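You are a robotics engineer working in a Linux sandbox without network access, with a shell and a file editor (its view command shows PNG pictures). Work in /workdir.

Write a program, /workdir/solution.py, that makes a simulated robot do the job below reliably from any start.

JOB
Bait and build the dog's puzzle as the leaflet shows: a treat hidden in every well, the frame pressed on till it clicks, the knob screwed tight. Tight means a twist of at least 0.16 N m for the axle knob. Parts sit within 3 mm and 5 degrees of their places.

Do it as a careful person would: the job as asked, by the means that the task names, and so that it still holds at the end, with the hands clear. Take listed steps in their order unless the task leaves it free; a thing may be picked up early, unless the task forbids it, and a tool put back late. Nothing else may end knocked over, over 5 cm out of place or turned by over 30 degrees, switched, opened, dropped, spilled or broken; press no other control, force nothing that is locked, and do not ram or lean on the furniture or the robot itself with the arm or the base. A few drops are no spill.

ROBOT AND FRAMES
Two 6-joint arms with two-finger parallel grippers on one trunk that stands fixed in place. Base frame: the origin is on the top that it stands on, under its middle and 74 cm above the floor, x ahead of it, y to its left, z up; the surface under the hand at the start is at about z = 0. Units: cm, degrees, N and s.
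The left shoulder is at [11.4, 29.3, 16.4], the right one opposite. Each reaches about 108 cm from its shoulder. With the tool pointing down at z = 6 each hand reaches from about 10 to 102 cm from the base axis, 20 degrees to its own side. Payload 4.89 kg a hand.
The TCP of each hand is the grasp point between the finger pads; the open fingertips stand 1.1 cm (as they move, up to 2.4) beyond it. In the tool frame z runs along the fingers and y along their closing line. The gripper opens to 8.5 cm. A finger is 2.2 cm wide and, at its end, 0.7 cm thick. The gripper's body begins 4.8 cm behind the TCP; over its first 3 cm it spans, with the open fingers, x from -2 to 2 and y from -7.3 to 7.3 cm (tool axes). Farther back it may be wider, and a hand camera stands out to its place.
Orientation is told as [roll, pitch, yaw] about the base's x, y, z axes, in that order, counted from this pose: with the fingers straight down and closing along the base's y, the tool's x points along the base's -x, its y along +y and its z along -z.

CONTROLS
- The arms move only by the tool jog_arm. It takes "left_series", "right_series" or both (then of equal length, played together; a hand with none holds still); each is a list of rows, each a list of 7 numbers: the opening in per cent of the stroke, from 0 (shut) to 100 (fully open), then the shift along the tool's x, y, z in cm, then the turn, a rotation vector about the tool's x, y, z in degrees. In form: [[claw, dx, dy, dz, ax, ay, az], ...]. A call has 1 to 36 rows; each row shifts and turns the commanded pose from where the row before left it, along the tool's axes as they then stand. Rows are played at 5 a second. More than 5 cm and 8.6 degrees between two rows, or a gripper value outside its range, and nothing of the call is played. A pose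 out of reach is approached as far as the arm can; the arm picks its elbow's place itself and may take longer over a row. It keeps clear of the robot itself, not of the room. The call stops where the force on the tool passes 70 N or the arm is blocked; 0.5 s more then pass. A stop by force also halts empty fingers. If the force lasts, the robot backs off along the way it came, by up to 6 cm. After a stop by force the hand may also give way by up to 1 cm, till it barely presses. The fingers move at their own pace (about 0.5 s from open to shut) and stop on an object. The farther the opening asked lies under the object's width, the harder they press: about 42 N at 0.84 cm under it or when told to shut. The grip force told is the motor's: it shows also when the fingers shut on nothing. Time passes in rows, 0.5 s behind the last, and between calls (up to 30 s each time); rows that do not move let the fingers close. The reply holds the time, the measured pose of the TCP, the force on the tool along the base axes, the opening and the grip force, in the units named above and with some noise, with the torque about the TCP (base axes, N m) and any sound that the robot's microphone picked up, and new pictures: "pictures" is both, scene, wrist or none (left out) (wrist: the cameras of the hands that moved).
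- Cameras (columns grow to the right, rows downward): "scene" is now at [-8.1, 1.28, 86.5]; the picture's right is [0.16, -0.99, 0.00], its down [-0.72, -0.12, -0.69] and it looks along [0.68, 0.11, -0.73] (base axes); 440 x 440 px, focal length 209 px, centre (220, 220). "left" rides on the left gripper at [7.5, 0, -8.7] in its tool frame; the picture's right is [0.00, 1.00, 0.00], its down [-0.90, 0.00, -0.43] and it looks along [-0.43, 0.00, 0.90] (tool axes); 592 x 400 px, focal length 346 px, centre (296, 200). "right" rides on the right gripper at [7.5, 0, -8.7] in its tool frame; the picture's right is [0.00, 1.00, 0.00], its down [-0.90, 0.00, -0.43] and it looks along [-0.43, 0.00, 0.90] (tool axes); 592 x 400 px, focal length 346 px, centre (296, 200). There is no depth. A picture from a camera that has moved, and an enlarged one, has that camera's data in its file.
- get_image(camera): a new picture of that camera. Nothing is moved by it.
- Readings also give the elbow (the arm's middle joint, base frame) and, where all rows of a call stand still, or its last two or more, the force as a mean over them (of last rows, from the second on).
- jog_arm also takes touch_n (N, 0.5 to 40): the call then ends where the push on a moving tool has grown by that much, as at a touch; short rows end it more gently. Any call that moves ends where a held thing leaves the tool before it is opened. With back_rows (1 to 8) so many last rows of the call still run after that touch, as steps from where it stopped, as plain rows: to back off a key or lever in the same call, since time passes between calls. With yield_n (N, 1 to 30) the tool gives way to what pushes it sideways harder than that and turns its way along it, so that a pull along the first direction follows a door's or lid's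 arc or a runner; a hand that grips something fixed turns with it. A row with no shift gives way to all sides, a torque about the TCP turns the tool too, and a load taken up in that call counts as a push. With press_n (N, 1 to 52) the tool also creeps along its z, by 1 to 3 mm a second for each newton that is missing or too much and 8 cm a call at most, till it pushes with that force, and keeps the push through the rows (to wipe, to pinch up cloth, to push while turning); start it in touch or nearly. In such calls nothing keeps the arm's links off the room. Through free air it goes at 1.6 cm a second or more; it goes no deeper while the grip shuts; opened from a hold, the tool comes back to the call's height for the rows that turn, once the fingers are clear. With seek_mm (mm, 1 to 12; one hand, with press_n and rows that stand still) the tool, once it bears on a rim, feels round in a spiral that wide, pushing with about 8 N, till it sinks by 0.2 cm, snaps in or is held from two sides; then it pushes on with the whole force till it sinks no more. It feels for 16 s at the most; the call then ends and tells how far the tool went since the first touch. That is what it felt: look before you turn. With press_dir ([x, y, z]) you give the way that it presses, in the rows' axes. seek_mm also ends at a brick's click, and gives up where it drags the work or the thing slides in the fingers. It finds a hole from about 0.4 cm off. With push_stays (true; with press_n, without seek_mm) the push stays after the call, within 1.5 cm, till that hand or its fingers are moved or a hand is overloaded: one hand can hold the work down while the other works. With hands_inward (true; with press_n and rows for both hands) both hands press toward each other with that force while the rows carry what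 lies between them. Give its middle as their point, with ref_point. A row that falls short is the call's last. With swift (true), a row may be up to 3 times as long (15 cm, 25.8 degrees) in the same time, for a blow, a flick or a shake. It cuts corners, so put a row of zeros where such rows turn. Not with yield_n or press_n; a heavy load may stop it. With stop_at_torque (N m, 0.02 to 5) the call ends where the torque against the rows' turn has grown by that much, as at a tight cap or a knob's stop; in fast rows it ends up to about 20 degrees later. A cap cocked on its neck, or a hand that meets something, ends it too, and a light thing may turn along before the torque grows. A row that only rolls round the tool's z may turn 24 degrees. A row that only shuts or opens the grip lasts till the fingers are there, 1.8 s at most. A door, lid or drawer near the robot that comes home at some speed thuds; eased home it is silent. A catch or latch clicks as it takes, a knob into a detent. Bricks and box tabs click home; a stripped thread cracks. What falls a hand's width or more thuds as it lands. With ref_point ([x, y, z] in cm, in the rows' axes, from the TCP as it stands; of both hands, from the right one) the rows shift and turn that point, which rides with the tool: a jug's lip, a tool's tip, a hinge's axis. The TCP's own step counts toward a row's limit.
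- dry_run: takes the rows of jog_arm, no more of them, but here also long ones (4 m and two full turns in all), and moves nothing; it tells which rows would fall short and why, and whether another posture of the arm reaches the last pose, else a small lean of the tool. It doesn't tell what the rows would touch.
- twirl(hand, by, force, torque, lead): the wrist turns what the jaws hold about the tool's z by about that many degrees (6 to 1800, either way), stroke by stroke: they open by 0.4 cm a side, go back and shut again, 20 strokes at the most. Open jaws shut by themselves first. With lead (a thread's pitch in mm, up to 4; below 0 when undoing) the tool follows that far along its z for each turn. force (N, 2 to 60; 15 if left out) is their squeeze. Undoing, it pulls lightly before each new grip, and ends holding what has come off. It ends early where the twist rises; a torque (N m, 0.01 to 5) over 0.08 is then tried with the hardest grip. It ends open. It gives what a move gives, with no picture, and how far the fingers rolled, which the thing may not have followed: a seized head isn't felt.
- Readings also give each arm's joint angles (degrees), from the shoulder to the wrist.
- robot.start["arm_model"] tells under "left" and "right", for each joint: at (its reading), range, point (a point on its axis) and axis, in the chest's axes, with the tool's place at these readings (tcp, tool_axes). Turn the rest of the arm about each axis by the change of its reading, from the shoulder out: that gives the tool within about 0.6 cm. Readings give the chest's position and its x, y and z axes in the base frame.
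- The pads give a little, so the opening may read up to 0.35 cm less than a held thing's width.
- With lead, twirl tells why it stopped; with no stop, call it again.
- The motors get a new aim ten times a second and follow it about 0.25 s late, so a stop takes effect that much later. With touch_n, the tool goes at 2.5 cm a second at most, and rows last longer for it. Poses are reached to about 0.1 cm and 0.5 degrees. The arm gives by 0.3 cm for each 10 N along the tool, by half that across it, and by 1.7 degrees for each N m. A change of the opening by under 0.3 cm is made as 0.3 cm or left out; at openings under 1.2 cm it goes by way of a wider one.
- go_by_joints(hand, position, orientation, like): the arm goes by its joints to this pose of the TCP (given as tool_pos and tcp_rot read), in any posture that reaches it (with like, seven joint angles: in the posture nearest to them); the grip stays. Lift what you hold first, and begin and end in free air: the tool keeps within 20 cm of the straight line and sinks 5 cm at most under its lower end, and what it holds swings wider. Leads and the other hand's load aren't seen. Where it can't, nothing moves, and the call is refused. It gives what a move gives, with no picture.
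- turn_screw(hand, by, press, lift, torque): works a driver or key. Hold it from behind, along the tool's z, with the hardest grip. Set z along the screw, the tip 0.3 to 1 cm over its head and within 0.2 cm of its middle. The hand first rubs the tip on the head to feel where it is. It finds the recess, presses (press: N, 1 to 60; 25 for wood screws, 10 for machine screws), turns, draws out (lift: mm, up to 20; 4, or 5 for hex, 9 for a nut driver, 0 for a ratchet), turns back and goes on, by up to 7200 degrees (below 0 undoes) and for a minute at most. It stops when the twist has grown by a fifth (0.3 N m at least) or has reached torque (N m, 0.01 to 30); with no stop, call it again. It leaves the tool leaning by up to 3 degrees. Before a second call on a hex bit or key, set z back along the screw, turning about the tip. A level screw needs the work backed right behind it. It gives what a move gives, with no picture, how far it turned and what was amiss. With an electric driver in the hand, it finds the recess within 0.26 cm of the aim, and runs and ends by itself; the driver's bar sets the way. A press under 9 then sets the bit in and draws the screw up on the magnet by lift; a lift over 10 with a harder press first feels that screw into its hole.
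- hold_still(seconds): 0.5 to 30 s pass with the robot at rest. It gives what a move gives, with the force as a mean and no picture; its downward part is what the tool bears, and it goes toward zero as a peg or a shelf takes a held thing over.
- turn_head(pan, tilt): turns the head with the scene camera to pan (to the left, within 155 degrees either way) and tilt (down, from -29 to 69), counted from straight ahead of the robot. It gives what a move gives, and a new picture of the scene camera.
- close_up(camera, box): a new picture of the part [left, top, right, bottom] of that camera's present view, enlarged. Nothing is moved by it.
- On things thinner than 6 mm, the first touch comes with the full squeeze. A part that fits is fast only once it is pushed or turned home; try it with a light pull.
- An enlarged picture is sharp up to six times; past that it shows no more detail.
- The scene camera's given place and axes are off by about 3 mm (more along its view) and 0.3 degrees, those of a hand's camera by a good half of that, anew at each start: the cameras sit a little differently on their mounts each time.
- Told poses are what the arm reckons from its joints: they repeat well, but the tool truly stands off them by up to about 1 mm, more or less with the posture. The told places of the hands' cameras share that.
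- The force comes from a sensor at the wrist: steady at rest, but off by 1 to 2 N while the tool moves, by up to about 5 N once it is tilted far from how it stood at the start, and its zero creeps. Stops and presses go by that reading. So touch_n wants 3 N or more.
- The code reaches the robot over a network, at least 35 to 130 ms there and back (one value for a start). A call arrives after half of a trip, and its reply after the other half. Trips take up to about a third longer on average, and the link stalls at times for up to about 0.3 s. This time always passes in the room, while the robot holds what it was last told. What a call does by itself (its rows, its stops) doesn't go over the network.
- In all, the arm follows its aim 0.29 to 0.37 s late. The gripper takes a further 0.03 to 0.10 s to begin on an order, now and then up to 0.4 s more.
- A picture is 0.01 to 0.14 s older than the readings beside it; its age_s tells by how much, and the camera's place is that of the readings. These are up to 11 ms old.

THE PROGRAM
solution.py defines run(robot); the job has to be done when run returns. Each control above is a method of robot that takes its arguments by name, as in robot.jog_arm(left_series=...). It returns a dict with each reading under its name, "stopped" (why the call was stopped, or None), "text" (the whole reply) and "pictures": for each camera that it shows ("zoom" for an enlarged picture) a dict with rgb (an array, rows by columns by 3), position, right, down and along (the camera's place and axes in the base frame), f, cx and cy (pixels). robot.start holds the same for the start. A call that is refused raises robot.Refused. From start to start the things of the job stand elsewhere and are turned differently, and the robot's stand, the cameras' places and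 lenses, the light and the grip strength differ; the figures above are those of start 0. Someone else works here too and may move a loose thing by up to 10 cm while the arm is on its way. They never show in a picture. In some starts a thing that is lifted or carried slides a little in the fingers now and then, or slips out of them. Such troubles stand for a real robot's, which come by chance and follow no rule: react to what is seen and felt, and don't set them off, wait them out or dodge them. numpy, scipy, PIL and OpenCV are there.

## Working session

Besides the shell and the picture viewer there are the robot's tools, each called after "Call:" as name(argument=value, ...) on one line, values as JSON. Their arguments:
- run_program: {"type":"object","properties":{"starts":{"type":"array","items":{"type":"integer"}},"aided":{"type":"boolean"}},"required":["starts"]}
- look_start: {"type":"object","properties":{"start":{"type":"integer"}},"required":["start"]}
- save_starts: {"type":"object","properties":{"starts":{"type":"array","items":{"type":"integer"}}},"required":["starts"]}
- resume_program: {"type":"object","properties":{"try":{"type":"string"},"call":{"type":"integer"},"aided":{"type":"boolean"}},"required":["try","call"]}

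Start 0 reads:
time_s: 0.0
left_tool_pos: [47.56, 45.02, 29.43]
left_tcp_rot: [0.0, 0.0, 0.0]
left_contact_force: [0.1, 0.0, 0.2]
left_wrist_torque: [0.0, 0.01, -0.01]
left_width: 8.51
left_finger_force: 0.0
left_joint angles: [-22.9, -12.9, 0.0, 109.0, 96.1, 90.0, -22.9]
left_elbow: [-2.5, 37.59, 57.8]
right_tool_pos: [56.0, -3.13, 31.23]
right_tcp_rot: [0.0, -0.1, 0.0]
right_contact_force: [0.1, 0.1, 0.0]
right_wrist_torque: [-0.01, 0.02, 0.0]
right_width: 8.51
right_finger_force: 0.1
right_joint angles: [25.6, 17.4, 0.0, 74.9, 92.3, 90.0, 25.6]
right_elbow: [17.11, -35.9, 56.99]
chest position: [0.0, 0.01, 16.42]
chest axes: [[1.0, 0.0, 0.0], [0.0, 1.0, 0.0], [0.0, 0.0, 1.0]]
head pan, tilt: [9.2, 46.5]
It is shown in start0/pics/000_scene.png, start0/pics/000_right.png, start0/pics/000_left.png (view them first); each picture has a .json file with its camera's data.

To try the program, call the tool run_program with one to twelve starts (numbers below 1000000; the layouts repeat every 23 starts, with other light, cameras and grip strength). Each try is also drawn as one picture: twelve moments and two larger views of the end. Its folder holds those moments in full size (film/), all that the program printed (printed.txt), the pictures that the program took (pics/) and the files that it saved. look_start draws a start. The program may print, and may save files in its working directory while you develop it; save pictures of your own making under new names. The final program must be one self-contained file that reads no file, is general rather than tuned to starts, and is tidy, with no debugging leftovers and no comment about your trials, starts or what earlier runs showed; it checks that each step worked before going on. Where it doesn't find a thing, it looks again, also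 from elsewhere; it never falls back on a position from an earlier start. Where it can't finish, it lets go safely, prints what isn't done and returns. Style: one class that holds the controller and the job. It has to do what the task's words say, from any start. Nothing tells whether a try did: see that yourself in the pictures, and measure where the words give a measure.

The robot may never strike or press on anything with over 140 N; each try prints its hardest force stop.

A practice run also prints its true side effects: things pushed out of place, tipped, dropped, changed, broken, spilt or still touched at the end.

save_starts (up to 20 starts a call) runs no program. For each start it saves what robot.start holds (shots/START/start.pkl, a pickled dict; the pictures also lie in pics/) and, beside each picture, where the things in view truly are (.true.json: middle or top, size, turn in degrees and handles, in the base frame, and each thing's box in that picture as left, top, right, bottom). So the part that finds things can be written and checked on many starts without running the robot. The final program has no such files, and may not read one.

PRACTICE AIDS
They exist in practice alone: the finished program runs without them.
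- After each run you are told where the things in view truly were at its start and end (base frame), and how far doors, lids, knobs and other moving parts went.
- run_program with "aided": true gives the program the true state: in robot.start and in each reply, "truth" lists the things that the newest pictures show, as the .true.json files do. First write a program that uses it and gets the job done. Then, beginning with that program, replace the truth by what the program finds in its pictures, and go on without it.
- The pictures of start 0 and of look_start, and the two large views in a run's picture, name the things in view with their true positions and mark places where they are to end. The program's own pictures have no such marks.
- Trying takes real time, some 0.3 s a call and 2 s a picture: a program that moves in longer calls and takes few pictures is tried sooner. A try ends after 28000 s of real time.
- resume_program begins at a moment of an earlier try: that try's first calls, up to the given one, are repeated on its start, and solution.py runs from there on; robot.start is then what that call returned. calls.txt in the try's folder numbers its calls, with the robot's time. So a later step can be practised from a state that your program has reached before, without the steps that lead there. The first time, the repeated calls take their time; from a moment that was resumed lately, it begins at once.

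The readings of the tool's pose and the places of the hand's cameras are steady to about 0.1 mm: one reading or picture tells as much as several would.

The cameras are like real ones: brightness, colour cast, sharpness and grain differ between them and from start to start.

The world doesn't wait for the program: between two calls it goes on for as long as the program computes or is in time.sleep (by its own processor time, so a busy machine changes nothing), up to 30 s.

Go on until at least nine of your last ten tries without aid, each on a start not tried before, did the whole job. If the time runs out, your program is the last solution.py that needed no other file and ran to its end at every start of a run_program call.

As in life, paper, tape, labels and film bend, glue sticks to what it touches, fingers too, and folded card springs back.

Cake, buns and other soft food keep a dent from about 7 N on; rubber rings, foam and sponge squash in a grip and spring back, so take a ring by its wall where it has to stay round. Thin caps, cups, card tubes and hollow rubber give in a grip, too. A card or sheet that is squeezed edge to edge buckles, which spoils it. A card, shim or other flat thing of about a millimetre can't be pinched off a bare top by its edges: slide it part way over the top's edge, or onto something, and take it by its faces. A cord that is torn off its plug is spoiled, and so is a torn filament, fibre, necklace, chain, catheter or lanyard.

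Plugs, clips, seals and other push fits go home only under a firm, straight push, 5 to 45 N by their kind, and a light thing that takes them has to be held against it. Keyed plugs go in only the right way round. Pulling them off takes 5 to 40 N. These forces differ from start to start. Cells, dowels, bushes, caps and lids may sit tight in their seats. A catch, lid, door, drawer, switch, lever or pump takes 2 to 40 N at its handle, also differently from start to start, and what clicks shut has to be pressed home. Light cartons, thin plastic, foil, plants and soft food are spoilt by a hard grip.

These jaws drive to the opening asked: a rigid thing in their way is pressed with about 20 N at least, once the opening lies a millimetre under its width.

```bash
cd /workdir; ls -laR . | head -50; cat start0/pics/*.json; nproc; free -g; python3 -V
```

```text
.:
total 16
drwxr-xr-x  4 agent agent 4096 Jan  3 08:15 .
drwxr-xr-x 22 root  root  4096 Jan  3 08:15 ..
drwxr-xr-x  2 agent agent 4096 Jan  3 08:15 pics
drwxr-xr-x  3 agent agent 4096 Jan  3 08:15 start0

./pics:
total 8
drwxr-xr-x 2 agent agent 4096 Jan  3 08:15 .
drwxr-xr-x 4 agent agent 4096 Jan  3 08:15 ..

./start0:
total 12
drwxr-xr-x 3 agent agent 4096 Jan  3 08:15 .
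drwxr-xr-x 4 agent agent 4096 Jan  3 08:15 ..
drwxr-xr-x 2 agent agent 4096 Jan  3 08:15 pics

./start0/pics:
total 1004
drwxr-xr-x 2 agent agent   4096 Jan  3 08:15 .
drwxr-xr-x 3 agent agent   4096 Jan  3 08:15 ..
-rw-r--r-- 1 agent agent    191 Jan  1  1970 000_left.json
-rw-r--r-- 1 agent agent 321360 Jan  1  1970 000_left.png
-rw-r--r-- 1 agent agent    193 Jan  1  1970 000_right.json
-rw-r--r-- 1 agent agent 356495 Jan  1  1970 000_right.png
-rw-r--r-- 1 agent agent    189 Jan  1  1970 000_scene.json
-rw-r--r-- 1 agent agent 321487 Jan  1  1970 000_scene.png
{"position": [40.11, 45.09, 38.2], "right": [0.0001, 1.0, 0.0005], "down": [0.9032, -0.0003, 0.4292], "along": [0.4292, 0.0005, -0.9032], "f": 345.7, "cx": 296.0, "cy": 200.0, "age_s": 0.042}{"position": [48.36, -3.21, 39.92], "right": [-0.0004, 1.0, 0.0013], "down": [0.9027, -0.0001, 0.4302], "along": [0.4302, 0.0012, -0.9027], "f": 345.7, "cx": 296.0, "cy": 200.0, "age_s": 0.023}{"position": [-8.1, 1.28, 86.5], "right": [0.1599, -0.9871, 0.0], "down": [-0.7161, -0.116, -0.6883], "along": [0.6795, 0.11, -0.7254], "f": 208.7, "cx": 220.0, "cy": 220.0, "age_s": 0.033}2
               total        used        free      shared  buff/cache   available
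Mem:               3           0           3           0           0           3
Swap:              0           0           0
Python 3.13.15
```

View /workdir/start0/pics/000_scene.png

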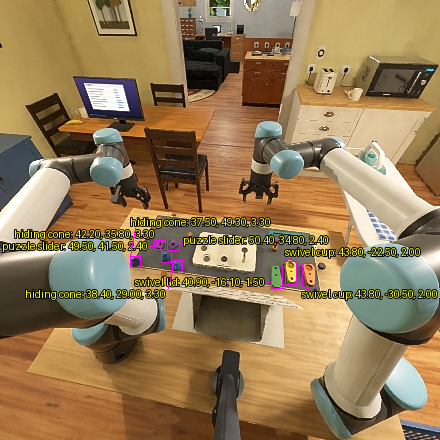

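View /workdir/start0/pics/000_right.png

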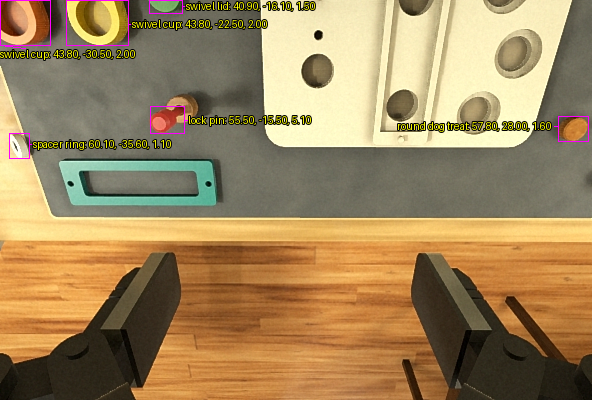

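View /workdir/start0/pics/000_left.png

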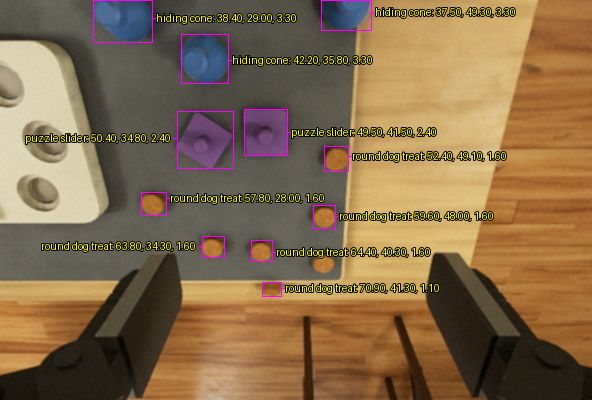

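Call:
save_starts(starts=[0,1,2,3,4,5,6,7,8,9,10,11])

```text
shots/0: start.pkl, pics/000_scene.true.json, pics/000_right.true.json, pics/000_left.true.json
shots/1: start.pkl, pics/000_scene.true.json, pics/000_right.true.json, pics/000_left.true.json
shots/2: start.pkl, pics/000_scene.true.json, pics/000_right.true.json, pics/000_left.true.json
shots/3: start.pkl, pics/000_scene.true.json, pics/000_right.true.json, pics/000_left.true.json
shots/4: start.pkl, pics/000_scene.true.json, pics/000_right.true.json, pics/000_left.true.json
shots/5: start.pkl, pics/000_scene.true.json, pics/000_right.true.json, pics/000_left.true.json
shots/6: start.pkl, pics/000_scene.true.json, pics/000_right.true.json, pics/000_left.true.json
shots/7: start.pkl, pics/000_scene.true.json, pics/000_right.true.json, pics/000_left.true.json
shots/8: start.pkl, pics/000_scene.true.json, pics/000_right.true.json, pics/000_left.true.json
shots/9: start.pkl, pics/000_scene.true.json, pics/000_right.true.json, pics/000_left.true.json
shots/10: start.pkl, pics/000_scene.true.json, pics/000_right.true.json, pics/000_left.true.json
shots/11: start.pkl, pics/000_scene.true.json, pics/000_right.true.json, pics/000_left.true.json
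```

Call:
look_start(start=0)

```text
time_s: 0.0
left_tool_pos: [47.56, 45.02, 29.43]
left_tcp_rot: [0.0, 0.0, 0.0]
left_contact_force: [0.1, 0.0, 0.2]
left_wrist_torque: [0.0, 0.01, -0.01]
left_width: 8.51
left_finger_force: 0.0
left_joint angles: [-22.9, -12.9, 0.0, 109.0, 96.1, 90.0, -22.9]
left_elbow: [-2.5, 37.59, 57.8]
right_tool_pos: [56.0, -3.13, 31.23]
right_tcp_rot: [0.0, -0.1, 0.0]
right_contact_force: [0.1, 0.1, 0.0]
right_wrist_torque: [-0.01, 0.02, 0.0]
right_width: 8.51
right_finger_force: 0.1
right_joint angles: [25.6, 17.4, 0.0, 74.9, 92.3, 90.0, 25.6]
right_elbow: [17.11, -35.9, 56.99]
chest position: [0.0, 0.01, 16.42]
chest axes: [[1.0, 0.0, 0.0], [0.0, 1.0, 0.0], [0.0, 0.0, 1.0]]
head pan, tilt: [9.2, 46.5]
pictures: runs/002_start0/pics/000_scene.png, runs/002_start0/pics/000_right.png, runs/002_start0/pics/000_left.png
```

```bash
cd /workdir; for f in shots/0/pics/*.true.json; do echo $f; cat $f; echo; done; python3 -c "
import pickle
d=pickle.load(open('shots/0/start.pkl','rb'))
for k,v in d.items():
    if k!='pictures': print(k,repr(v))
print({k:{a:(b.shape if hasattr(b,'shape') else b) for a,b in v.items()} for k,v in d['pictures'].items()})
"; pip list 2>/dev/null
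```

```text
shots/0/pics/000_left.true.json
{"time_s": 0.0, "things": [{"name": "swivel cup", "centre": [43.8, -30.5, 2.0], "size": [4.8, 10.8, 2.0], "yaw": 90.0, "tilt": 0, "foot_top_z": [1.0, 3.0]}, {"name": "swivel cup", "centre": [43.8, -22.5, 2.0], "size": [4.8, 10.8, 2.0], "yaw": 90.0, "tilt": 0, "foot_top_z": [1.0, 3.0]}, {"name": "swivel lid", "centre": [40.9, -16.1, 1.5], "size": [4.8, 10.8, 1.0], "yaw": -87.0, "tilt": 0, "foot_top_z": [1.0, 2.0]}, {"name": "spacer ring", "centre": [60.1, -35.6, 1.1], "size": [2.8, 2.8, 0.8], "yaw": -61.0, "tilt": 37, "foot_top_z": [-0.4, 2.5]}, {"name": "lock pin", "centre": [55.5, -15.5, 5.1], "size": [1.8, 1.8, 8.2], "yaw": 90.0, "tilt": 0, "foot_top_z": [1.0, 9.2]}, {"name": "puzzle slider", "centre": [50.4, 34.8, 2.4], "size": [4.4, 4.8, 2.8], "yaw": -125.0, "tilt": 0, "foot_top_z": [1.0, 3.8], "box": [177, 111, 233, 168]}, {"name": "puzzle slider", "centre": [49.5, 41.5, 2.4], "size": [4.4, 4.8, 2.8], "yaw": 90.0, "tilt": 0, "foot_top_z": [1.0, 3.8], "box": [244, 109, 287, 155]}, {"name": "hiding cone", "centre": [38.4, 29.0, 3.3], "size": [4.4, 4.4, 4.6], "yaw": -175.0, "tilt": 0, "foot_top_z": [1.0, 5.6], "box": [93, 0, 152, 42]}, {"name": "hiding cone", "centre": [42.2, 35.8, 3.3], "size": [4.4, 4.4, 4.6], "yaw": 124.0, "tilt": 0, "foot_top_z": [1.0, 5.6], "box": [181, 34, 228, 83]}, {"name": "hiding cone", "centre": [37.5, 49.3, 3.3], "size": [4.4, 4.4, 4.6], "yaw": 175.0, "tilt": 0, "foot_top_z": [1.0, 5.6], "box": [321, 0, 371, 30]}, {"name": "round dog treat", "centre": [57.8, 28.0, 1.6], "size": [2.6, 2.6, 1.2], "yaw": 90.0, "tilt": 0, "foot_top_z": [1.0, 2.2], "box": [141, 192, 166, 215]}, {"name": "round dog treat", "centre": [59.6, 48.0, 1.6], "size": [2.6, 2.6, 1.2], "yaw": 103.0, "tilt": 0, "foot_top_z": [1.0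, 2.2], "box": [313, 205, 335, 228]}, {"name": "round dog treat", "centre": [52.4, 49.1, 1.6], "size": [2.6, 2.6, 1.2], "yaw": -140.0, "tilt": 0, "foot_top_z": [1.0, 2.2], "box": [324, 146, 348, 171]}, {"name": "round dog treat", "centre": [70.9, 41.3, 1.1], "size": [2.6, 2.6, 1.2], "yaw": 7.0, "tilt": 32, "foot_top_z": [-0.1, 2.4], "box": [262, 282, 281, 296]}, {"name": "round dog treat", "centre": [63.8, 34.3, 1.6], "size": [2.6, 2.6, 1.2], "yaw": 90.0, "tilt": 0, "foot_top_z": [1.0, 2.2], "box": [202, 236, 224, 257]}, {"name": "round dog treat", "centre": [64.4, 40.3, 1.6], "size": [2.6, 2.6, 1.2], "yaw": 90.0, "tilt": 0, "foot_top_z": [1.0, 2.2], "box": [251, 240, 272, 261]}]}
shots/0/pics/000_right.true.json
{"time_s": 0.0, "things": [{"name": "swivel cup", "centre": [43.8, -30.5, 2.0], "size": [4.8, 10.8, 2.0], "yaw": 90.0, "tilt": 0, "foot_top_z": [1.0, 3.0], "box": [0, 0, 50, 45]}, {"name": "swivel cup", "centre": [43.8, -22.5, 2.0], "size": [4.8, 10.8, 2.0], "yaw": 90.0, "tilt": 0, "foot_top_z": [1.0, 3.0], "box": [66, 0, 128, 45]}, {"name": "swivel lid", "centre": [40.9, -16.1, 1.5], "size": [4.8, 10.8, 1.0], "yaw": -87.0, "tilt": 0, "foot_top_z": [1.0, 2.0], "box": [149, 0, 182, 13]}, {"name": "spacer ring", "centre": [60.1, -35.6, 1.1], "size": [2.8, 2.8, 0.8], "yaw": -61.0, "tilt": 37, "foot_top_z": [-0.4, 2.5], "box": [9, 133, 29, 158]}, {"name": "lock pin", "centre": [55.5, -15.5, 5.1], "size": [1.8, 1.8, 8.2], "yaw": 90.0, "tilt": 0, "foot_top_z": [1.0, 9.2], "box": [150, 106, 184, 133]}, {"name": "puzzle slider", "centre": [50.4, 34.8, 2.4], "size": [4.4, 4.8, 2.8], "yaw": -125.0, "tilt": 0, "foot_top_z": [1.0, 3.8]}, {"name": "puzzle slider", "centre": [49.5, 41.5, 2.4], "size": [4.4, 4.8, 2.8], "yaw": 90.0, "tilt": 0, "foot_top_z": [1.0, 3.8]}, {"name":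 "hiding cone", "centre": [38.4, 29.0, 3.3], "size": [4.4, 4.4, 4.6], "yaw": -175.0, "tilt": 0, "foot_top_z": [1.0, 5.6]}, {"name": "hiding cone", "centre": [42.2, 35.8, 3.3], "size": [4.4, 4.4, 4.6], "yaw": 124.0, "tilt": 0, "foot_top_z": [1.0, 5.6]}, {"name": "hiding cone", "centre": [37.5, 49.3, 3.3], "size": [4.4, 4.4, 4.6], "yaw": 175.0, "tilt": 0, "foot_top_z": [1.0, 5.6]}, {"name": "round dog treat", "centre": [57.8, 28.0, 1.6], "size": [2.6, 2.6, 1.2], "yaw": 90.0, "tilt": 0, "foot_top_z": [1.0, 2.2], "box": [558, 116, 588, 141]}, {"name": "round dog treat", "centre": [59.6, 48.0, 1.6], "size": [2.6, 2.6, 1.2], "yaw": 103.0, "tilt": 0, "foot_top_z": [1.0, 2.2]}, {"name": "round dog treat", "centre": [52.4, 49.1, 1.6], "size": [2.6, 2.6, 1.2], "yaw": -140.0, "tilt": 0, "foot_top_z": [1.0, 2.2]}, {"name": "round dog treat", "centre": [70.9, 41.3, 1.1], "size": [2.6, 2.6, 1.2], "yaw": 7.0, "tilt": 32, "foot_top_z": [-0.1, 2.4]}, {"name": "round dog treat", "centre": [63.8, 34.3, 1.6], "size": [2.6, 2.6, 1.2], "yaw": 90.0, "tilt": 0, "foot_top_z": [1.0, 2.2]}, {"name": "round dog treat", "centre": [64.4, 40.3, 1.6], "size": [2.6, 2.6, 1.2], "yaw": 90.0, "tilt": 0, "foot_top_z": [1.0, 2.2]}]}
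shots/0/pics/000_scene.true.json
{"time_s": 0.0, "things": [{"name": "swivel cup", "centre": [43.8, -30.5, 2.0], "size": [4.8, 10.8, 2.0], "yaw": 90.0, "tilt": 0, "foot_top_z": [1.0, 3.0], "box": [302, 263, 315, 287]}, {"name": "swivel cup", "centre": [43.8, -22.5, 2.0], "size": [4.8, 10.8, 2.0], "yaw": 90.0, "tilt": 0, "foot_top_z": [1.0, 3.0], "box": [285, 261, 296, 284]}, {"name": "swivel lid", "centre": [40.9, -16.1, 1.5], "size": [4.8, 10.8, 1.0], "yaw": -87.0, "tilt": 0, "foot_top_z": [1.0, 2.0], "box": [271, 265, 282, 288]}, {"name": "spacer ring", "centre": [60.1, -35.6, 1.1], "size": [2.8, 2.8, 0.8], "yaw": -61.0, "tilt": 37, "foot_top_z": [-0.4, 2.5]}, {"name": "lock pin", "centre": [55.5, -15.5, 5.1], "size": [1.8, 1.8, 8.2], "yaw": 90.0, "tilt": 0, "foot_top_z": [1.0, 9.2]}, {"name": "puzzle slider", "centre": [50.4, 34.8, 2.4], "size": [4.4, 4.8, 2.8], "yaw": -125.0, "tilt": 0, "foot_top_z": [1.0, 3.8], "box": [167, 239, 179, 250]}, {"name": "puzzle slider", "centre": [49.5, 41.5, 2.4], "size": [4.4, 4.8, 2.8], "yaw": 90.0, "tilt": 0, "foot_top_z": [1.0, 3.8], "box": [154, 240, 165, 249]}, {"name": "hiding cone", "centre": [38.4, 29.0, 3.3], "size": [4.4, 4.4, 4.6], "yaw": -175.0, "tilt": 0, "foot_top_z": [1.0, 5.6], "box": [172, 260, 182, 271]}, {"name": "hiding cone", "centre": [42.2, 35.8, 3.3], "size": [4.4, 4.4, 4.6], "yaw": 124.0, "tilt": 0, "foot_top_z": [1.0, 5.6], "box": [161, 251, 171, 262]}, {"name": "hiding cone", "centre": [37.5, 49.3, 3.3], "size": [4.4, 4.4, 4.6], "yaw": 175.0, "tilt": 0, "foot_top_z": [1.0, 5.6], "box": [130, 256, 140, 267]}, {"name": "round dog treat", "centre": [57.8, 28.0, 1.6], "size": [2.6, 2.6, 1.2], "yaw": 90.0, "tilt": 0, "foot_top_z": [1.0, 2.2]}, {"name": "round dog treat", "centre": [59.6, 48.0, 1.6], "size": [2.6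, 2.6, 1.2], "yaw": 103.0, "tilt": 0, "foot_top_z": [1.0, 2.2]}, {"name": "round dog treat", "centre": [52.4, 49.1, 1.6], "size": [2.6, 2.6, 1.2], "yaw": -140.0, "tilt": 0, "foot_top_z": [1.0, 2.2]}, {"name": "round dog treat", "centre": [70.9, 41.3, 1.1], "size": [2.6, 2.6, 1.2], "yaw": 7.0, "tilt": 32, "foot_top_z": [-0.1, 2.4]}, {"name": "round dog treat", "centre": [63.8, 34.3, 1.6], "size": [2.6, 2.6, 1.2], "yaw": 90.0, "tilt": 0, "foot_top_z": [1.0, 2.2]}, {"name": "round dog treat", "centre": [64.4, 40.3, 1.6], "size": [2.6, 2.6, 1.2], "yaw": 90.0, "tilt": 0, "foot_top_z": [1.0, 2.2]}]}
stopped None
text 'time_s: 0.0\nleft_tool_pos: [47.56, 45.02, 29.43]\nleft_tcp_rot: [0.0, 0.0, 0.0]\nleft_contact_force: [0.1, 0.0, 0.2]\nleft_wrist_torque: [0.0, 0.01, -0.01]\nleft_width: 8.51\nleft_finger_force: 0.0\nleft_joint angles: [-22.9, -12.9, 0.0, 109.0, 96.1, 90.0, -22.9]\nleft_elbow: [-2.5, 37.59, 57.8]\nright_tool_pos: [56.0, -3.13, 31.23]\nright_tcp_rot: [0.0, -0.1, 0.0]\nright_contact_force: [0.1, 0.1, 0.0]\nright_wrist_torque: [-0.01, 0.02, 0.0]\nright_width: 8.51\nright_finger_force: 0.1\nright_joint angles: [25.6, 17.4, 0.0, 74.9, 92.3, 90.0, 25.6]\nright_elbow: [17.11, -35.9, 56.99]\nchest position: [0.0, 0.01, 16.42]\nchest axes: [[1.0, 0.0, 0.0], [0.0, 1.0, 0.0], [0.0, 0.0, 1.0]]\nhead pan, tilt: [9.2, 46.5]'
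time_s 0.0
left_tool_pos [47.56, 45.02, 29.43]
left_tcp_rot [0.0, 0.0, 0.0]
left_contact_force [0.1, 0.0, 0.2]
left_wrist_torque [0.0, 0.01, -0.01]
left_width 8.51
left_finger_force 0.0
left_joint angles [-22.9, -12.9, 0.0, 109.0, 96.1, 90.0, -22.9]
left_elbow [-2.5, 37.59, 57.8]
right_tool_pos [56.0, -3.13, 31.23]
right_tcp_rot [0.0, -0.1, 0.0]
right_contact_force [0.1, 0.1, 0.0]
right_wrist_torque [-0.01, 0.02, 0.0]
right_width 8.51
right_finger_force 0.1
right_joint angles [25.6, 17.4, 0.0, 74.9, 92.3, 90.0, 25.6]
right_elbow [17.11, -35.9, 56.99]
chest position [0.0, 0.01, 16.42]
chest axes [[1.0, 0.0, 0.0], [0.0, 1.0, 0.0], [0.0, 0.0, 1.0]]
head pan, tilt [9.2, 46.5]
arm_model {'left': {'at': [-22.93, -12.93, 0.01, 109.05, 96.09, 89.99, -22.93], 'range': [[-170.0, 170.0], [-95.0, 112.0], [0.0, 0.0], [2.0, 164.0], [-66.0, 273.0], [-170.0, 170.0], [-175.0, 175.0]], 'point': [[6.0, 42.0, 0.0], [11.38, 29.29, 0.0], [11.38, 29.29, 0.0], [-2.49, 37.65, 41.43], [33.41, 52.84, 37.25], [38.36, 41.14, 37.25], [47.56, 45.03, 27.25]], 'axis': [[0.0, 0.0, -1.0], [-0.3897, 0.921, 0.0], [0.0, 0.0, 0.0], [-0.3897, 0.921, 0.0], [0.3897, -0.921, 0.0], [0.921, 0.3897, -0.0004], [0.0002, 0.0004, 1.0]], 'slides': [False, False, False, False, False, False, False], 'tcp': [47.56, 45.03, 13.04], 'tool_axes': [[-1.0, 0.0, 0.0002], [0.0, 1.0, -0.0004], [-0.0002, -0.0004, -1.0]]}, 'right': {'at': [25.64, 17.39, 0.0, 74.86, 92.32, 90.0, 25.63], 'range': [[-170.0, 170.0], [-95.0, 112.0], [0.0, 0.0], [2.0, 164.0], [-66.0, 273.0], [-170.0, 170.0], [-175.0, 175.0]], 'point': [[6.0, -42.0, 0.0], [0.03, -29.56, 0.0], [0.03, -29.56, 0.0], [17.15, -35.87, 40.56], [52.46, -18.92, 39.02], [46.97, -7.47, 39.02], [55.99, -3.14, 29.03]], 'axis': [[0.0, 0.0, 1.0], [-0.4327, 0.9015, 0.0], [0.0, 0.0, 0.0], [-0.4327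, 0.9015, 0.0], [0.4327, -0.9015, 0.0], [-0.9015, -0.4327, -0.0012], [0.0011, 0.0005, -1.0]], 'slides': [False, False, False, False, False, False, False], 'tcp': [56.01, -3.13, 14.82], 'tool_axes': [[-1.0, -0.0003, -0.0011], [-0.0003, 1.0, 0.0005], [0.0011, 0.0005, -1.0]]}}
{'scene': {'position': (3,), 'right': (3,), 'down': (3,), 'along': (3,), 'f': 208.7, 'cx': 220.0, 'cy': 220.0, 'age_s': 0.033, 'rgb': (440, 440, 3)}, 'right': {'position': (3,), 'right': (3,), 'down': (3,), 'along': (3,), 'f': 345.7, 'cx': 296.0, 'cy': 200.0, 'age_s': 0.023, 'rgb': (400, 592, 3)}, 'left': {'position': (3,), 'right': (3,), 'down': (3,), 'along': (3,), 'f': 345.7, 'cx': 296.0, 'cy': 200.0, 'age_s': 0.042, 'rgb': (400, 592, 3)}}
```

Call:
save_starts(starts=[12,13,14,15,16,17,18,19,20,21,22])

```text
shots/12: start.pkl, pics/000_scene.true.json, pics/000_right.true.json, pics/000_left.true.json
shots/13: start.pkl, pics/000_scene.true.json, pics/000_right.true.json, pics/000_left.true.json
shots/14: start.pkl, pics/000_scene.true.json, pics/000_right.true.json, pics/000_left.true.json
shots/15: start.pkl, pics/000_scene.true.json, pics/000_right.true.json, pics/000_left.true.json
shots/16: start.pkl, pics/000_scene.true.json, pics/000_right.true.json, pics/000_left.true.json
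shots/17: start.pkl, pics/000_scene.true.json, pics/000_right.true.json, pics/000_left.true.json
shots/18: start.pkl, pics/000_scene.true.json, pics/000_right.true.json, pics/000_left.true.json
shots/19: start.pkl, pics/000_scene.true.json, pics/000_right.true.json, pics/000_left.true.json
shots/20: start.pkl, pics/000_scene.true.json, pics/000_right.true.json, pics/000_left.true.json
shots/21: start.pkl, pics/000_scene.true.json, pics/000_right.true.json, pics/000_left.true.json
shots/22: start.pkl, pics/000_scene.true.json, pics/000_right.true.json, pics/000_left.true.json
```

```bash
cd /workdir; cat > mont.py <<'E'
import pickle,sys,numpy as np,cv2
def load(s): return pickle.load(open(f'shots/{s}/start.pkl','rb'))
ss=[int(a) for a in sys.argv[2:]]
rows=[]
for s in ss:
    d=load(s)['pictures']
    sc=cv2.resize(d['scene']['rgb'][170:340,90:370],None,fx=400/170,fy=400/170,interpolation=cv2.INTER_CUBIC)
    r=np.hstack([sc[:400],d['left']['rgb'][::-1,::-1],d['right']['rgb'][::-1,::-1]]).copy()
    cv2.putText(r,str(s),(5,30),0,1,(255,0,0),2)
    rows.append(r)
cv2.imwrite(sys.argv[1],np.vstack(rows)[:,:,::-1])
E
python3 mont.py pics/m0.png 0 1 2 3; python3 mont.py pics/m1.png 4 5 6 7;  python3 mont.py pics/m2.png 8 9 10 11; python3 -c "import cv2,scipy,numpy;print(cv2.__version__,scipy.__version__,numpy.__version__)"; python3 -c "import matplotlib"
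```

```text
4.12.0 1.16.1 2.3.5Traceback (most recent call last):
  File "<string>", line 1, in <module>
    import matplotlib
ModuleNotFoundError: No module named 'matplotlib'
```

View /workdir/pics/m0.png

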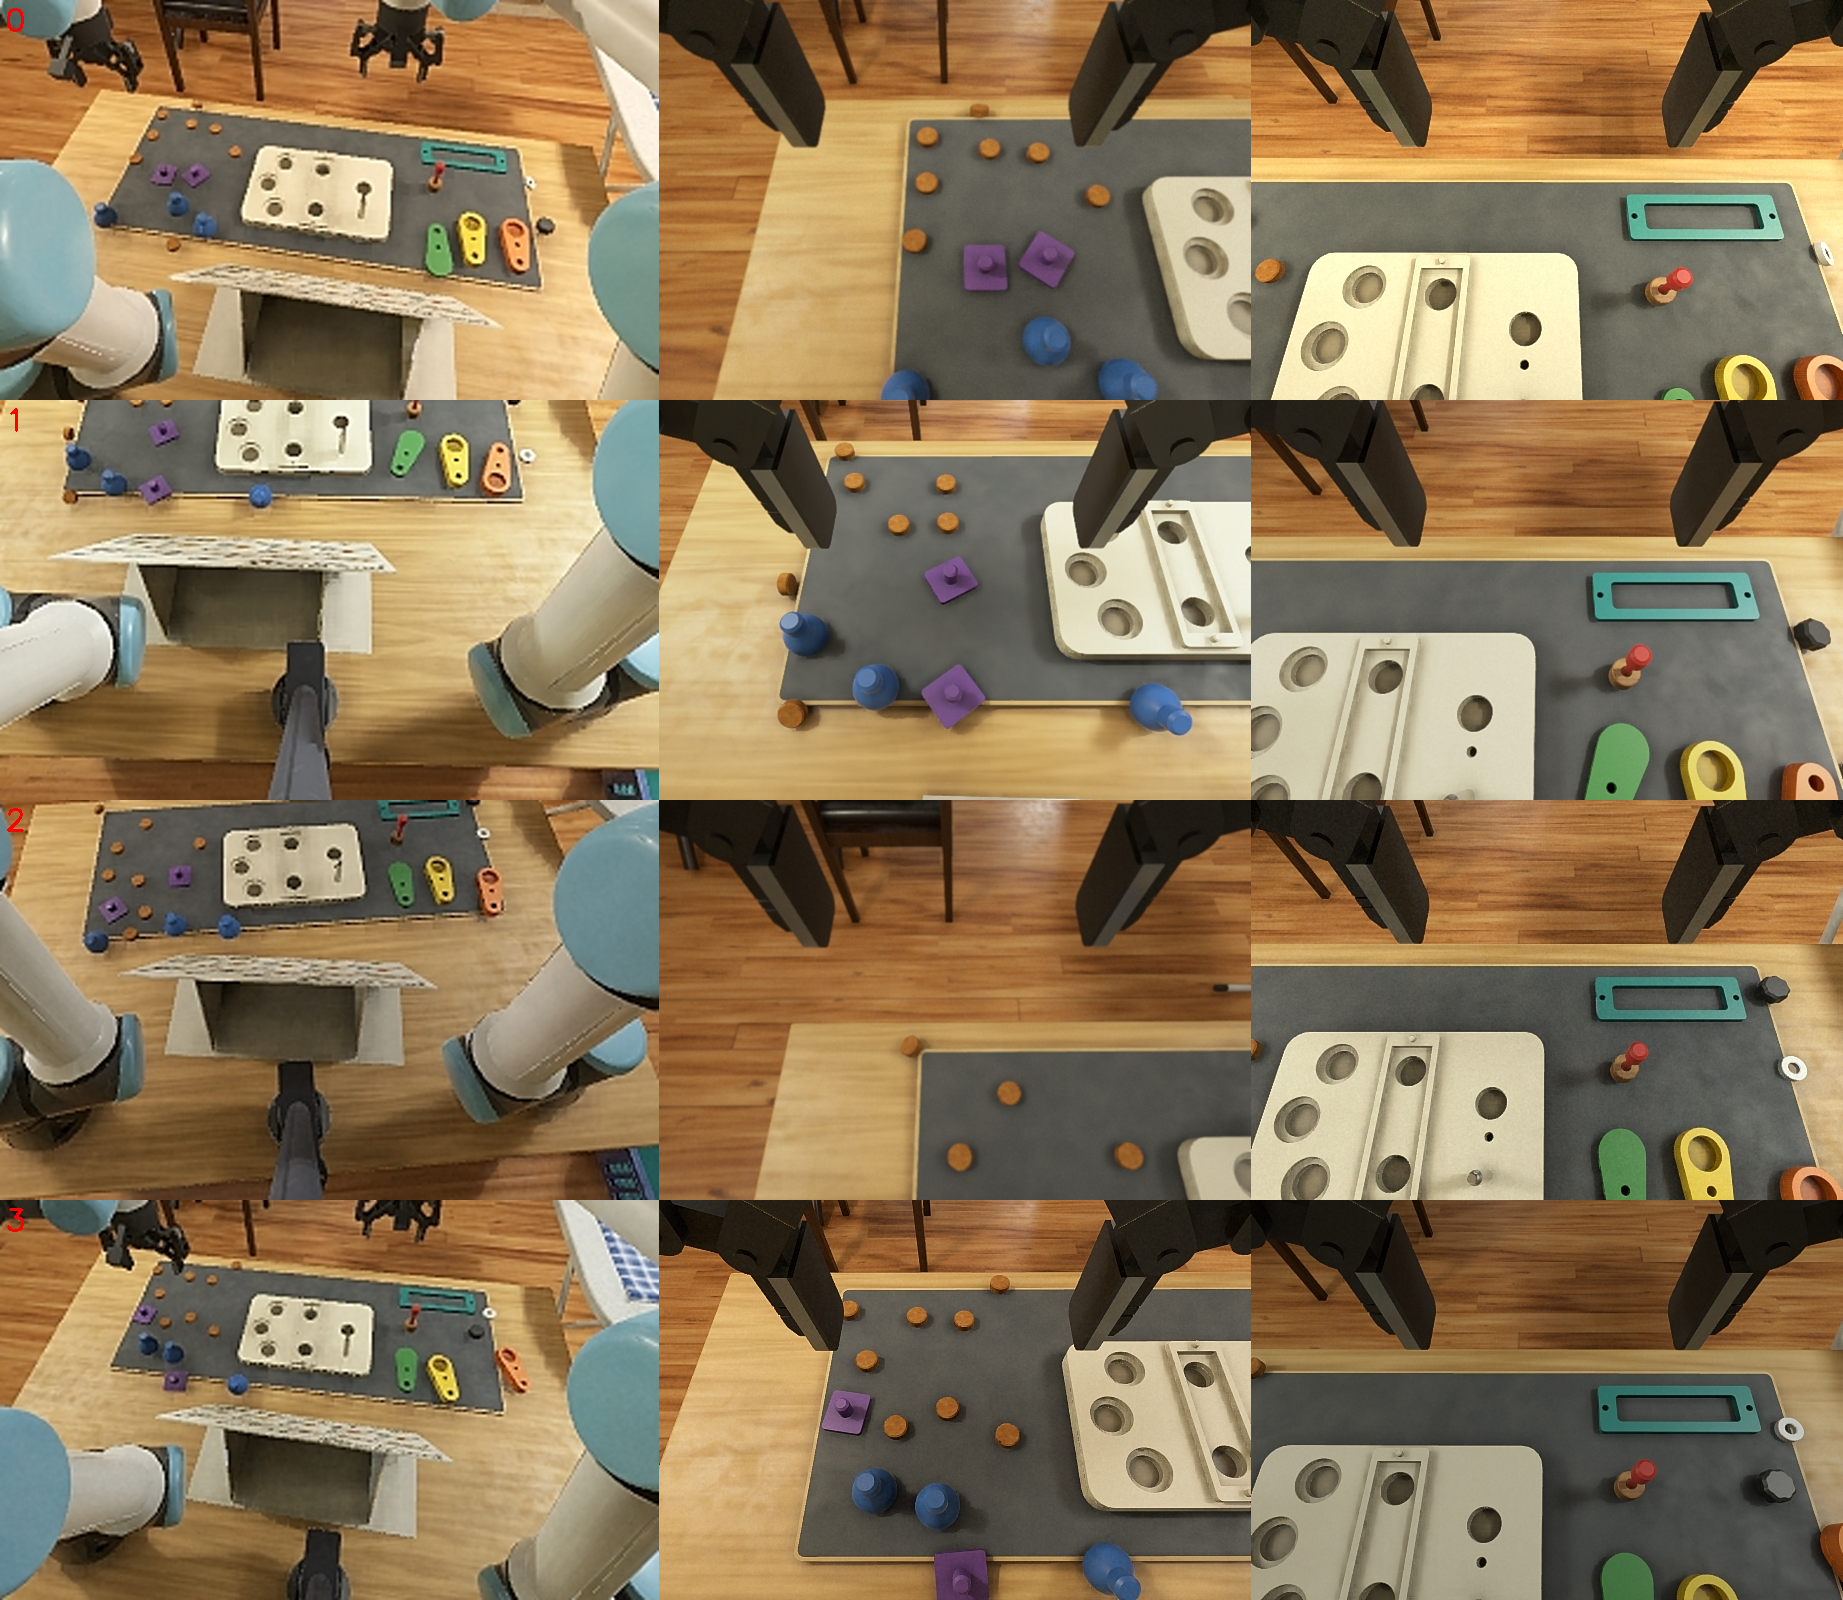

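```bash
cd /workdir; cat > lib.py <<'E'
import pickle,sys,json,numpy as np,cv2
def load(s): return pickle.load(open(f'shots/{s}/start.pkl','rb'))
def proj(p,P):
    d=np.asarray(P,float)-np.asarray(p['position'])
    z=d@np.asarray(p['along'])
    return np.stack([p['cx']+p['f']*(d@np.asarray(p['right']))/z,p['cy']+p['f']*(d@np.asarray(p['down']))/z],-1)
def ortho(p,x0,x1,y0,y1,z,s):
    xs=x1-(np.arange(int((x1-x0)*s))+.5)/s; ys=y1-(np.arange(int((y1-y0)*s))+.5)/s
    X,Y=np.meshgrid(xs,ys,indexing='ij')
    uv=proj(p,np.stack([X,Y,np.full_like(X,z)],-1)).astype(np.float32)-.5
    return cv2.remap(p['rgb'],uv[...,0],uv[...,1],cv2.INTER_CUBIC)
def save(n,im): cv2.imwrite(n,np.ascontiguousarray(im[:,:,::-1]) if im.ndim==3 else im)
def loadpic(n):
    p=json.load(open(n.replace('.png','.json')))
    p['rgb']=cv2.imread(n)[:,:,::-1].copy()
    for k in('position','right','down','along'): p[k]=np.array(p[k])
    return p
E
python3 -c "
from lib import *
ims=[]
for s in range(23):
    im=ortho(load(s)['pictures']['scene'],20,80,-55,65,1,5).copy()
    cv2.putText(im,str(s),(5,25),0,.8,(255,0,0),2); ims.append(im)
ims.append(ims[0]*0)
save('pics/o0.png',np.vstack([np.hstack(ims[i:i+3]) for i in range(0,12,3)]))
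save('pics/o1.png',np.vstack([np.hstack(ims[i:i+3]) for i in range(12,24,3)]))
import collections
for s in range(23):
    T=json.load(open(f'shots/{s}/pics/000_scene.true.json'))['things']
    print(s,dict(collections.Counter(t['name'] for t in T)))
    print('   ',[(t['name'],t['centre'],t['tilt']) for t in T if t['tilt']>0 or t['foot_top_z'][0]<.9])
"
```

```text
0 {'swivel cup': 2, 'swivel lid': 1, 'spacer ring': 1, 'lock pin': 1, 'puzzle slider': 2, 'hiding cone': 3, 'round dog treat': 6}
    [('spacer ring', [60.1, -35.6, 1.1], 37), ('round dog treat', [70.9, 41.3, 1.1], 32)]
1 {'swivel cup': 2, 'swivel lid': 1, 'lock pin': 1, 'puzzle slider': 2, 'hiding cone': 3, 'round dog treat': 7}
    [('hiding cone', [34.9, 8.9, 3.0], 29), ('round dog treat', [49.2, 47.2, 1.3], 90), ('round dog treat', [35.1, 43.8, 1.1], 34)]
2 {'swivel cup': 2, 'swivel lid': 1, 'spacer ring': 1, 'lock pin': 1, 'puzzle slider': 2, 'hiding cone': 3, 'round dog treat': 4, 'axle knob': 1, 'slider frame': 1}
    [('hiding cone', [34.6, 37.4, 2.9], 22), ('round dog treat', [70.3, 41.9, 1.1], 32)]
3 {'swivel cup': 2, 'swivel lid': 1, 'spacer ring': 1, 'lock pin': 1, 'puzzle slider': 2, 'hiding cone': 3, 'round dog treat': 6}
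    [('swivel cup', [46.8, -37.6, 1.5], 11), ('puzzle slider', [34.5, 34.9, 2.0], 17), ('hiding cone', [34.7, 21.3, 2.9], 24)]
4 {'swivel cup': 2, 'swivel lid': 1, 'spacer ring': 1, 'lock pin': 1, 'puzzle slider': 2, 'hiding cone': 3, 'round dog treat': 6}
    [('puzzle slider', [28.8, 44.2, 2.0], 12), ('hiding cone', [29.7, 52.6, 3.0], 24)]
5 {'swivel cup': 2, 'swivel lid': 1, 'spacer ring': 1, 'lock pin': 1, 'puzzle slider': 2, 'hiding cone': 3, 'round dog treat': 6}
    [('spacer ring', [60.1, -35.6, 1.1], 37), ('hiding cone', [33.6, 35.3, 2.8], 15)]
6 {'swivel cup': 2, 'swivel lid': 1, 'spacer ring': 1, 'lock pin': 1, 'puzzle slider': 2, 'hiding cone': 3, 'round dog treat': 6}
    [('swivel cup', [38.6, -47.5, 1.7], 7), ('hiding cone', [33.6, 27.5, 2.8], 15)]
7 {'swivel cup': 2, 'swivel lid': 1, 'spacer ring': 1, 'lock pin': 1, 'puzzle slider': 2, 'hiding cone': 3, 'round dog treat': 6}
    [('hiding cone', [31.8, 35.4, 2.3], 0), ('hiding cone', [33.6, 44.6, 2.8], 15), ('round dog treat', [50.2, 52.2, 1.1], 28)]
8 {'swivel cup': 2, 'swivel lid': 1, 'spacer ring': 1, 'lock pin': 1, 'puzzle slider': 2, 'hiding cone': 3, 'round dog treat': 6}
    [('swivel cup', [39.8, -35.9, 1.9], 10), ('hiding cone', [33.9, 41.5, 2.8], 16), ('round dog treat', [34.1, 49.1, 0.6], 0)]
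9 {'swivel cup': 2, 'swivel lid': 1, 'lock pin': 1, 'puzzle slider': 2, 'hiding cone': 3, 'round dog treat': 7}
    [('round dog treat', [34.9, 33.9, 1.1], 29)]
10 {'swivel cup': 2, 'swivel lid': 1, 'lock pin': 1, 'puzzle slider': 2, 'hiding cone': 3, 'round dog treat': 7}
    [('swivel cup', [46.5, -35.7, 1.9], 15), ('hiding cone', [33.5, 47.8, 2.7], 14)]
11 {'swivel cup': 2, 'swivel lid': 1, 'spacer ring': 1, 'lock pin': 1, 'puzzle slider': 2, 'hiding cone': 3, 'round dog treat': 6}
    [('swivel cup', [43.6, -31.8, 1.7], 9), ('hiding cone', [34.8, 44.0, 3.0], 27)]
12 {'swivel cup': 2, 'swivel lid': 1, 'spacer ring': 1, 'lock pin': 1, 'puzzle slider': 2, 'hiding cone': 3, 'round dog treat': 6}
    [('swivel cup', [42.6, -36.6, 1.7], 10), ('spacer ring', [32.3, -14.8, 0.4], 0), ('hiding cone', [33.8, 43.2, 2.8], 16)]
13 {'swivel cup': 2, 'swivel lid': 1, 'spacer ring': 1, 'lock pin': 1, 'puzzle slider': 2, 'hiding cone': 3, 'round dog treat': 6}
    [('swivel cup', [32.7, -18.6, 1.6], 7), ('hiding cone', [33.7, 47.3, 2.8], 15)]
14 {'swivel cup': 2, 'swivel lid': 1, 'lock pin': 1, 'puzzle slider': 2, 'hiding cone': 3, 'round dog treat': 7}
    [('swivel cup', [49.2, -36.1, 1.8], 9), ('round dog treat', [34.7, 34.2, 1.3], 90), ('round dog treat', [35.4, 49.0, 1.3], 47)]
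15 {'swivel cup': 2, 'swivel lid': 1, 'spacer ring': 1, 'lock pin': 1, 'puzzle slider': 2, 'hiding cone': 3, 'round dog treat': 6}
    [('round dog treat', [63.5, 51.6, 1.2], 44), ('round dog treat', [70.9, 28.4, 1.1], 34)]
16 {'swivel cup': 2, 'swivel lid': 1, 'spacer ring': 1, 'lock pin': 1, 'puzzle slider': 2, 'hiding cone': 3, 'round dog treat': 6}
    [('spacer ring', [54.2, -31.6, 0.4], 0), ('hiding cone', [33.1, 40.9, 2.3], 0)]
17 {'swivel cup': 2, 'swivel lid': 1, 'spacer ring': 1, 'puzzle slider': 2, 'hiding cone': 3, 'round dog treat': 7}
    [('swivel cup', [39.2, -46.2, 1.8], 10), ('round dog treat', [35.4, 23.8, 1.2], 47), ('round dog treat', [61.2, 41.7, 1.2], 40)]
18 {'swivel cup': 2, 'swivel lid': 1, 'spacer ring': 1, 'lock pin': 1, 'puzzle slider': 2, 'hiding cone': 3, 'round dog treat': 6}
    [('swivel cup', [39.7, -47.2, 1.5], 15), ('round dog treat', [35.1, 25.0, 1.1], 34)]
19 {'swivel cup': 2, 'swivel lid': 1, 'spacer ring': 1, 'lock pin': 1, 'puzzle slider': 2, 'hiding cone': 3, 'round dog treat': 6}
    [('swivel cup', [37.9, -46.0, 1.9], 9), ('spacer ring', [55.6, -45.6, 1.1], 36), ('round dog treat', [70.9, -2.5, 1.1], 32)]
20 {'swivel cup': 2, 'swivel lid': 1, 'spacer ring': 1, 'lock pin': 1, 'puzzle slider': 2, 'hiding cone': 3, 'round dog treat': 6}
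    [('swivel lid', [32.3, -18.8, 0.5], 0), ('hiding cone', [31.6, 38.5, 2.3], 0)]
21 {'swivel cup': 2, 'swivel lid': 1, 'spacer ring': 1, 'lock pin': 1, 'puzzle slider': 2, 'hiding cone': 2, 'round dog treat': 7}
    [('swivel cup', [45.9, -35.6, 1.9], 10), ('swivel cup', [60.8, -37.4, 1.0], 0), ('puzzle slider', [34.3, 35.6, 2.0], 15)]
22 {'swivel cup': 2, 'swivel lid': 1, 'spacer ring': 1, 'lock pin': 1, 'puzzle slider': 2, 'hiding cone': 3, 'round dog treat': 6}
    [('spacer ring', [57.4, -37.3, 0.4], 0), ('hiding cone', [33.1, 33.2, 2.3], 0), ('hiding cone', [33.5, 47.1, 2.7], 15), ('round dog treat', [70.6, 28.2, 1.2], 44)]
```

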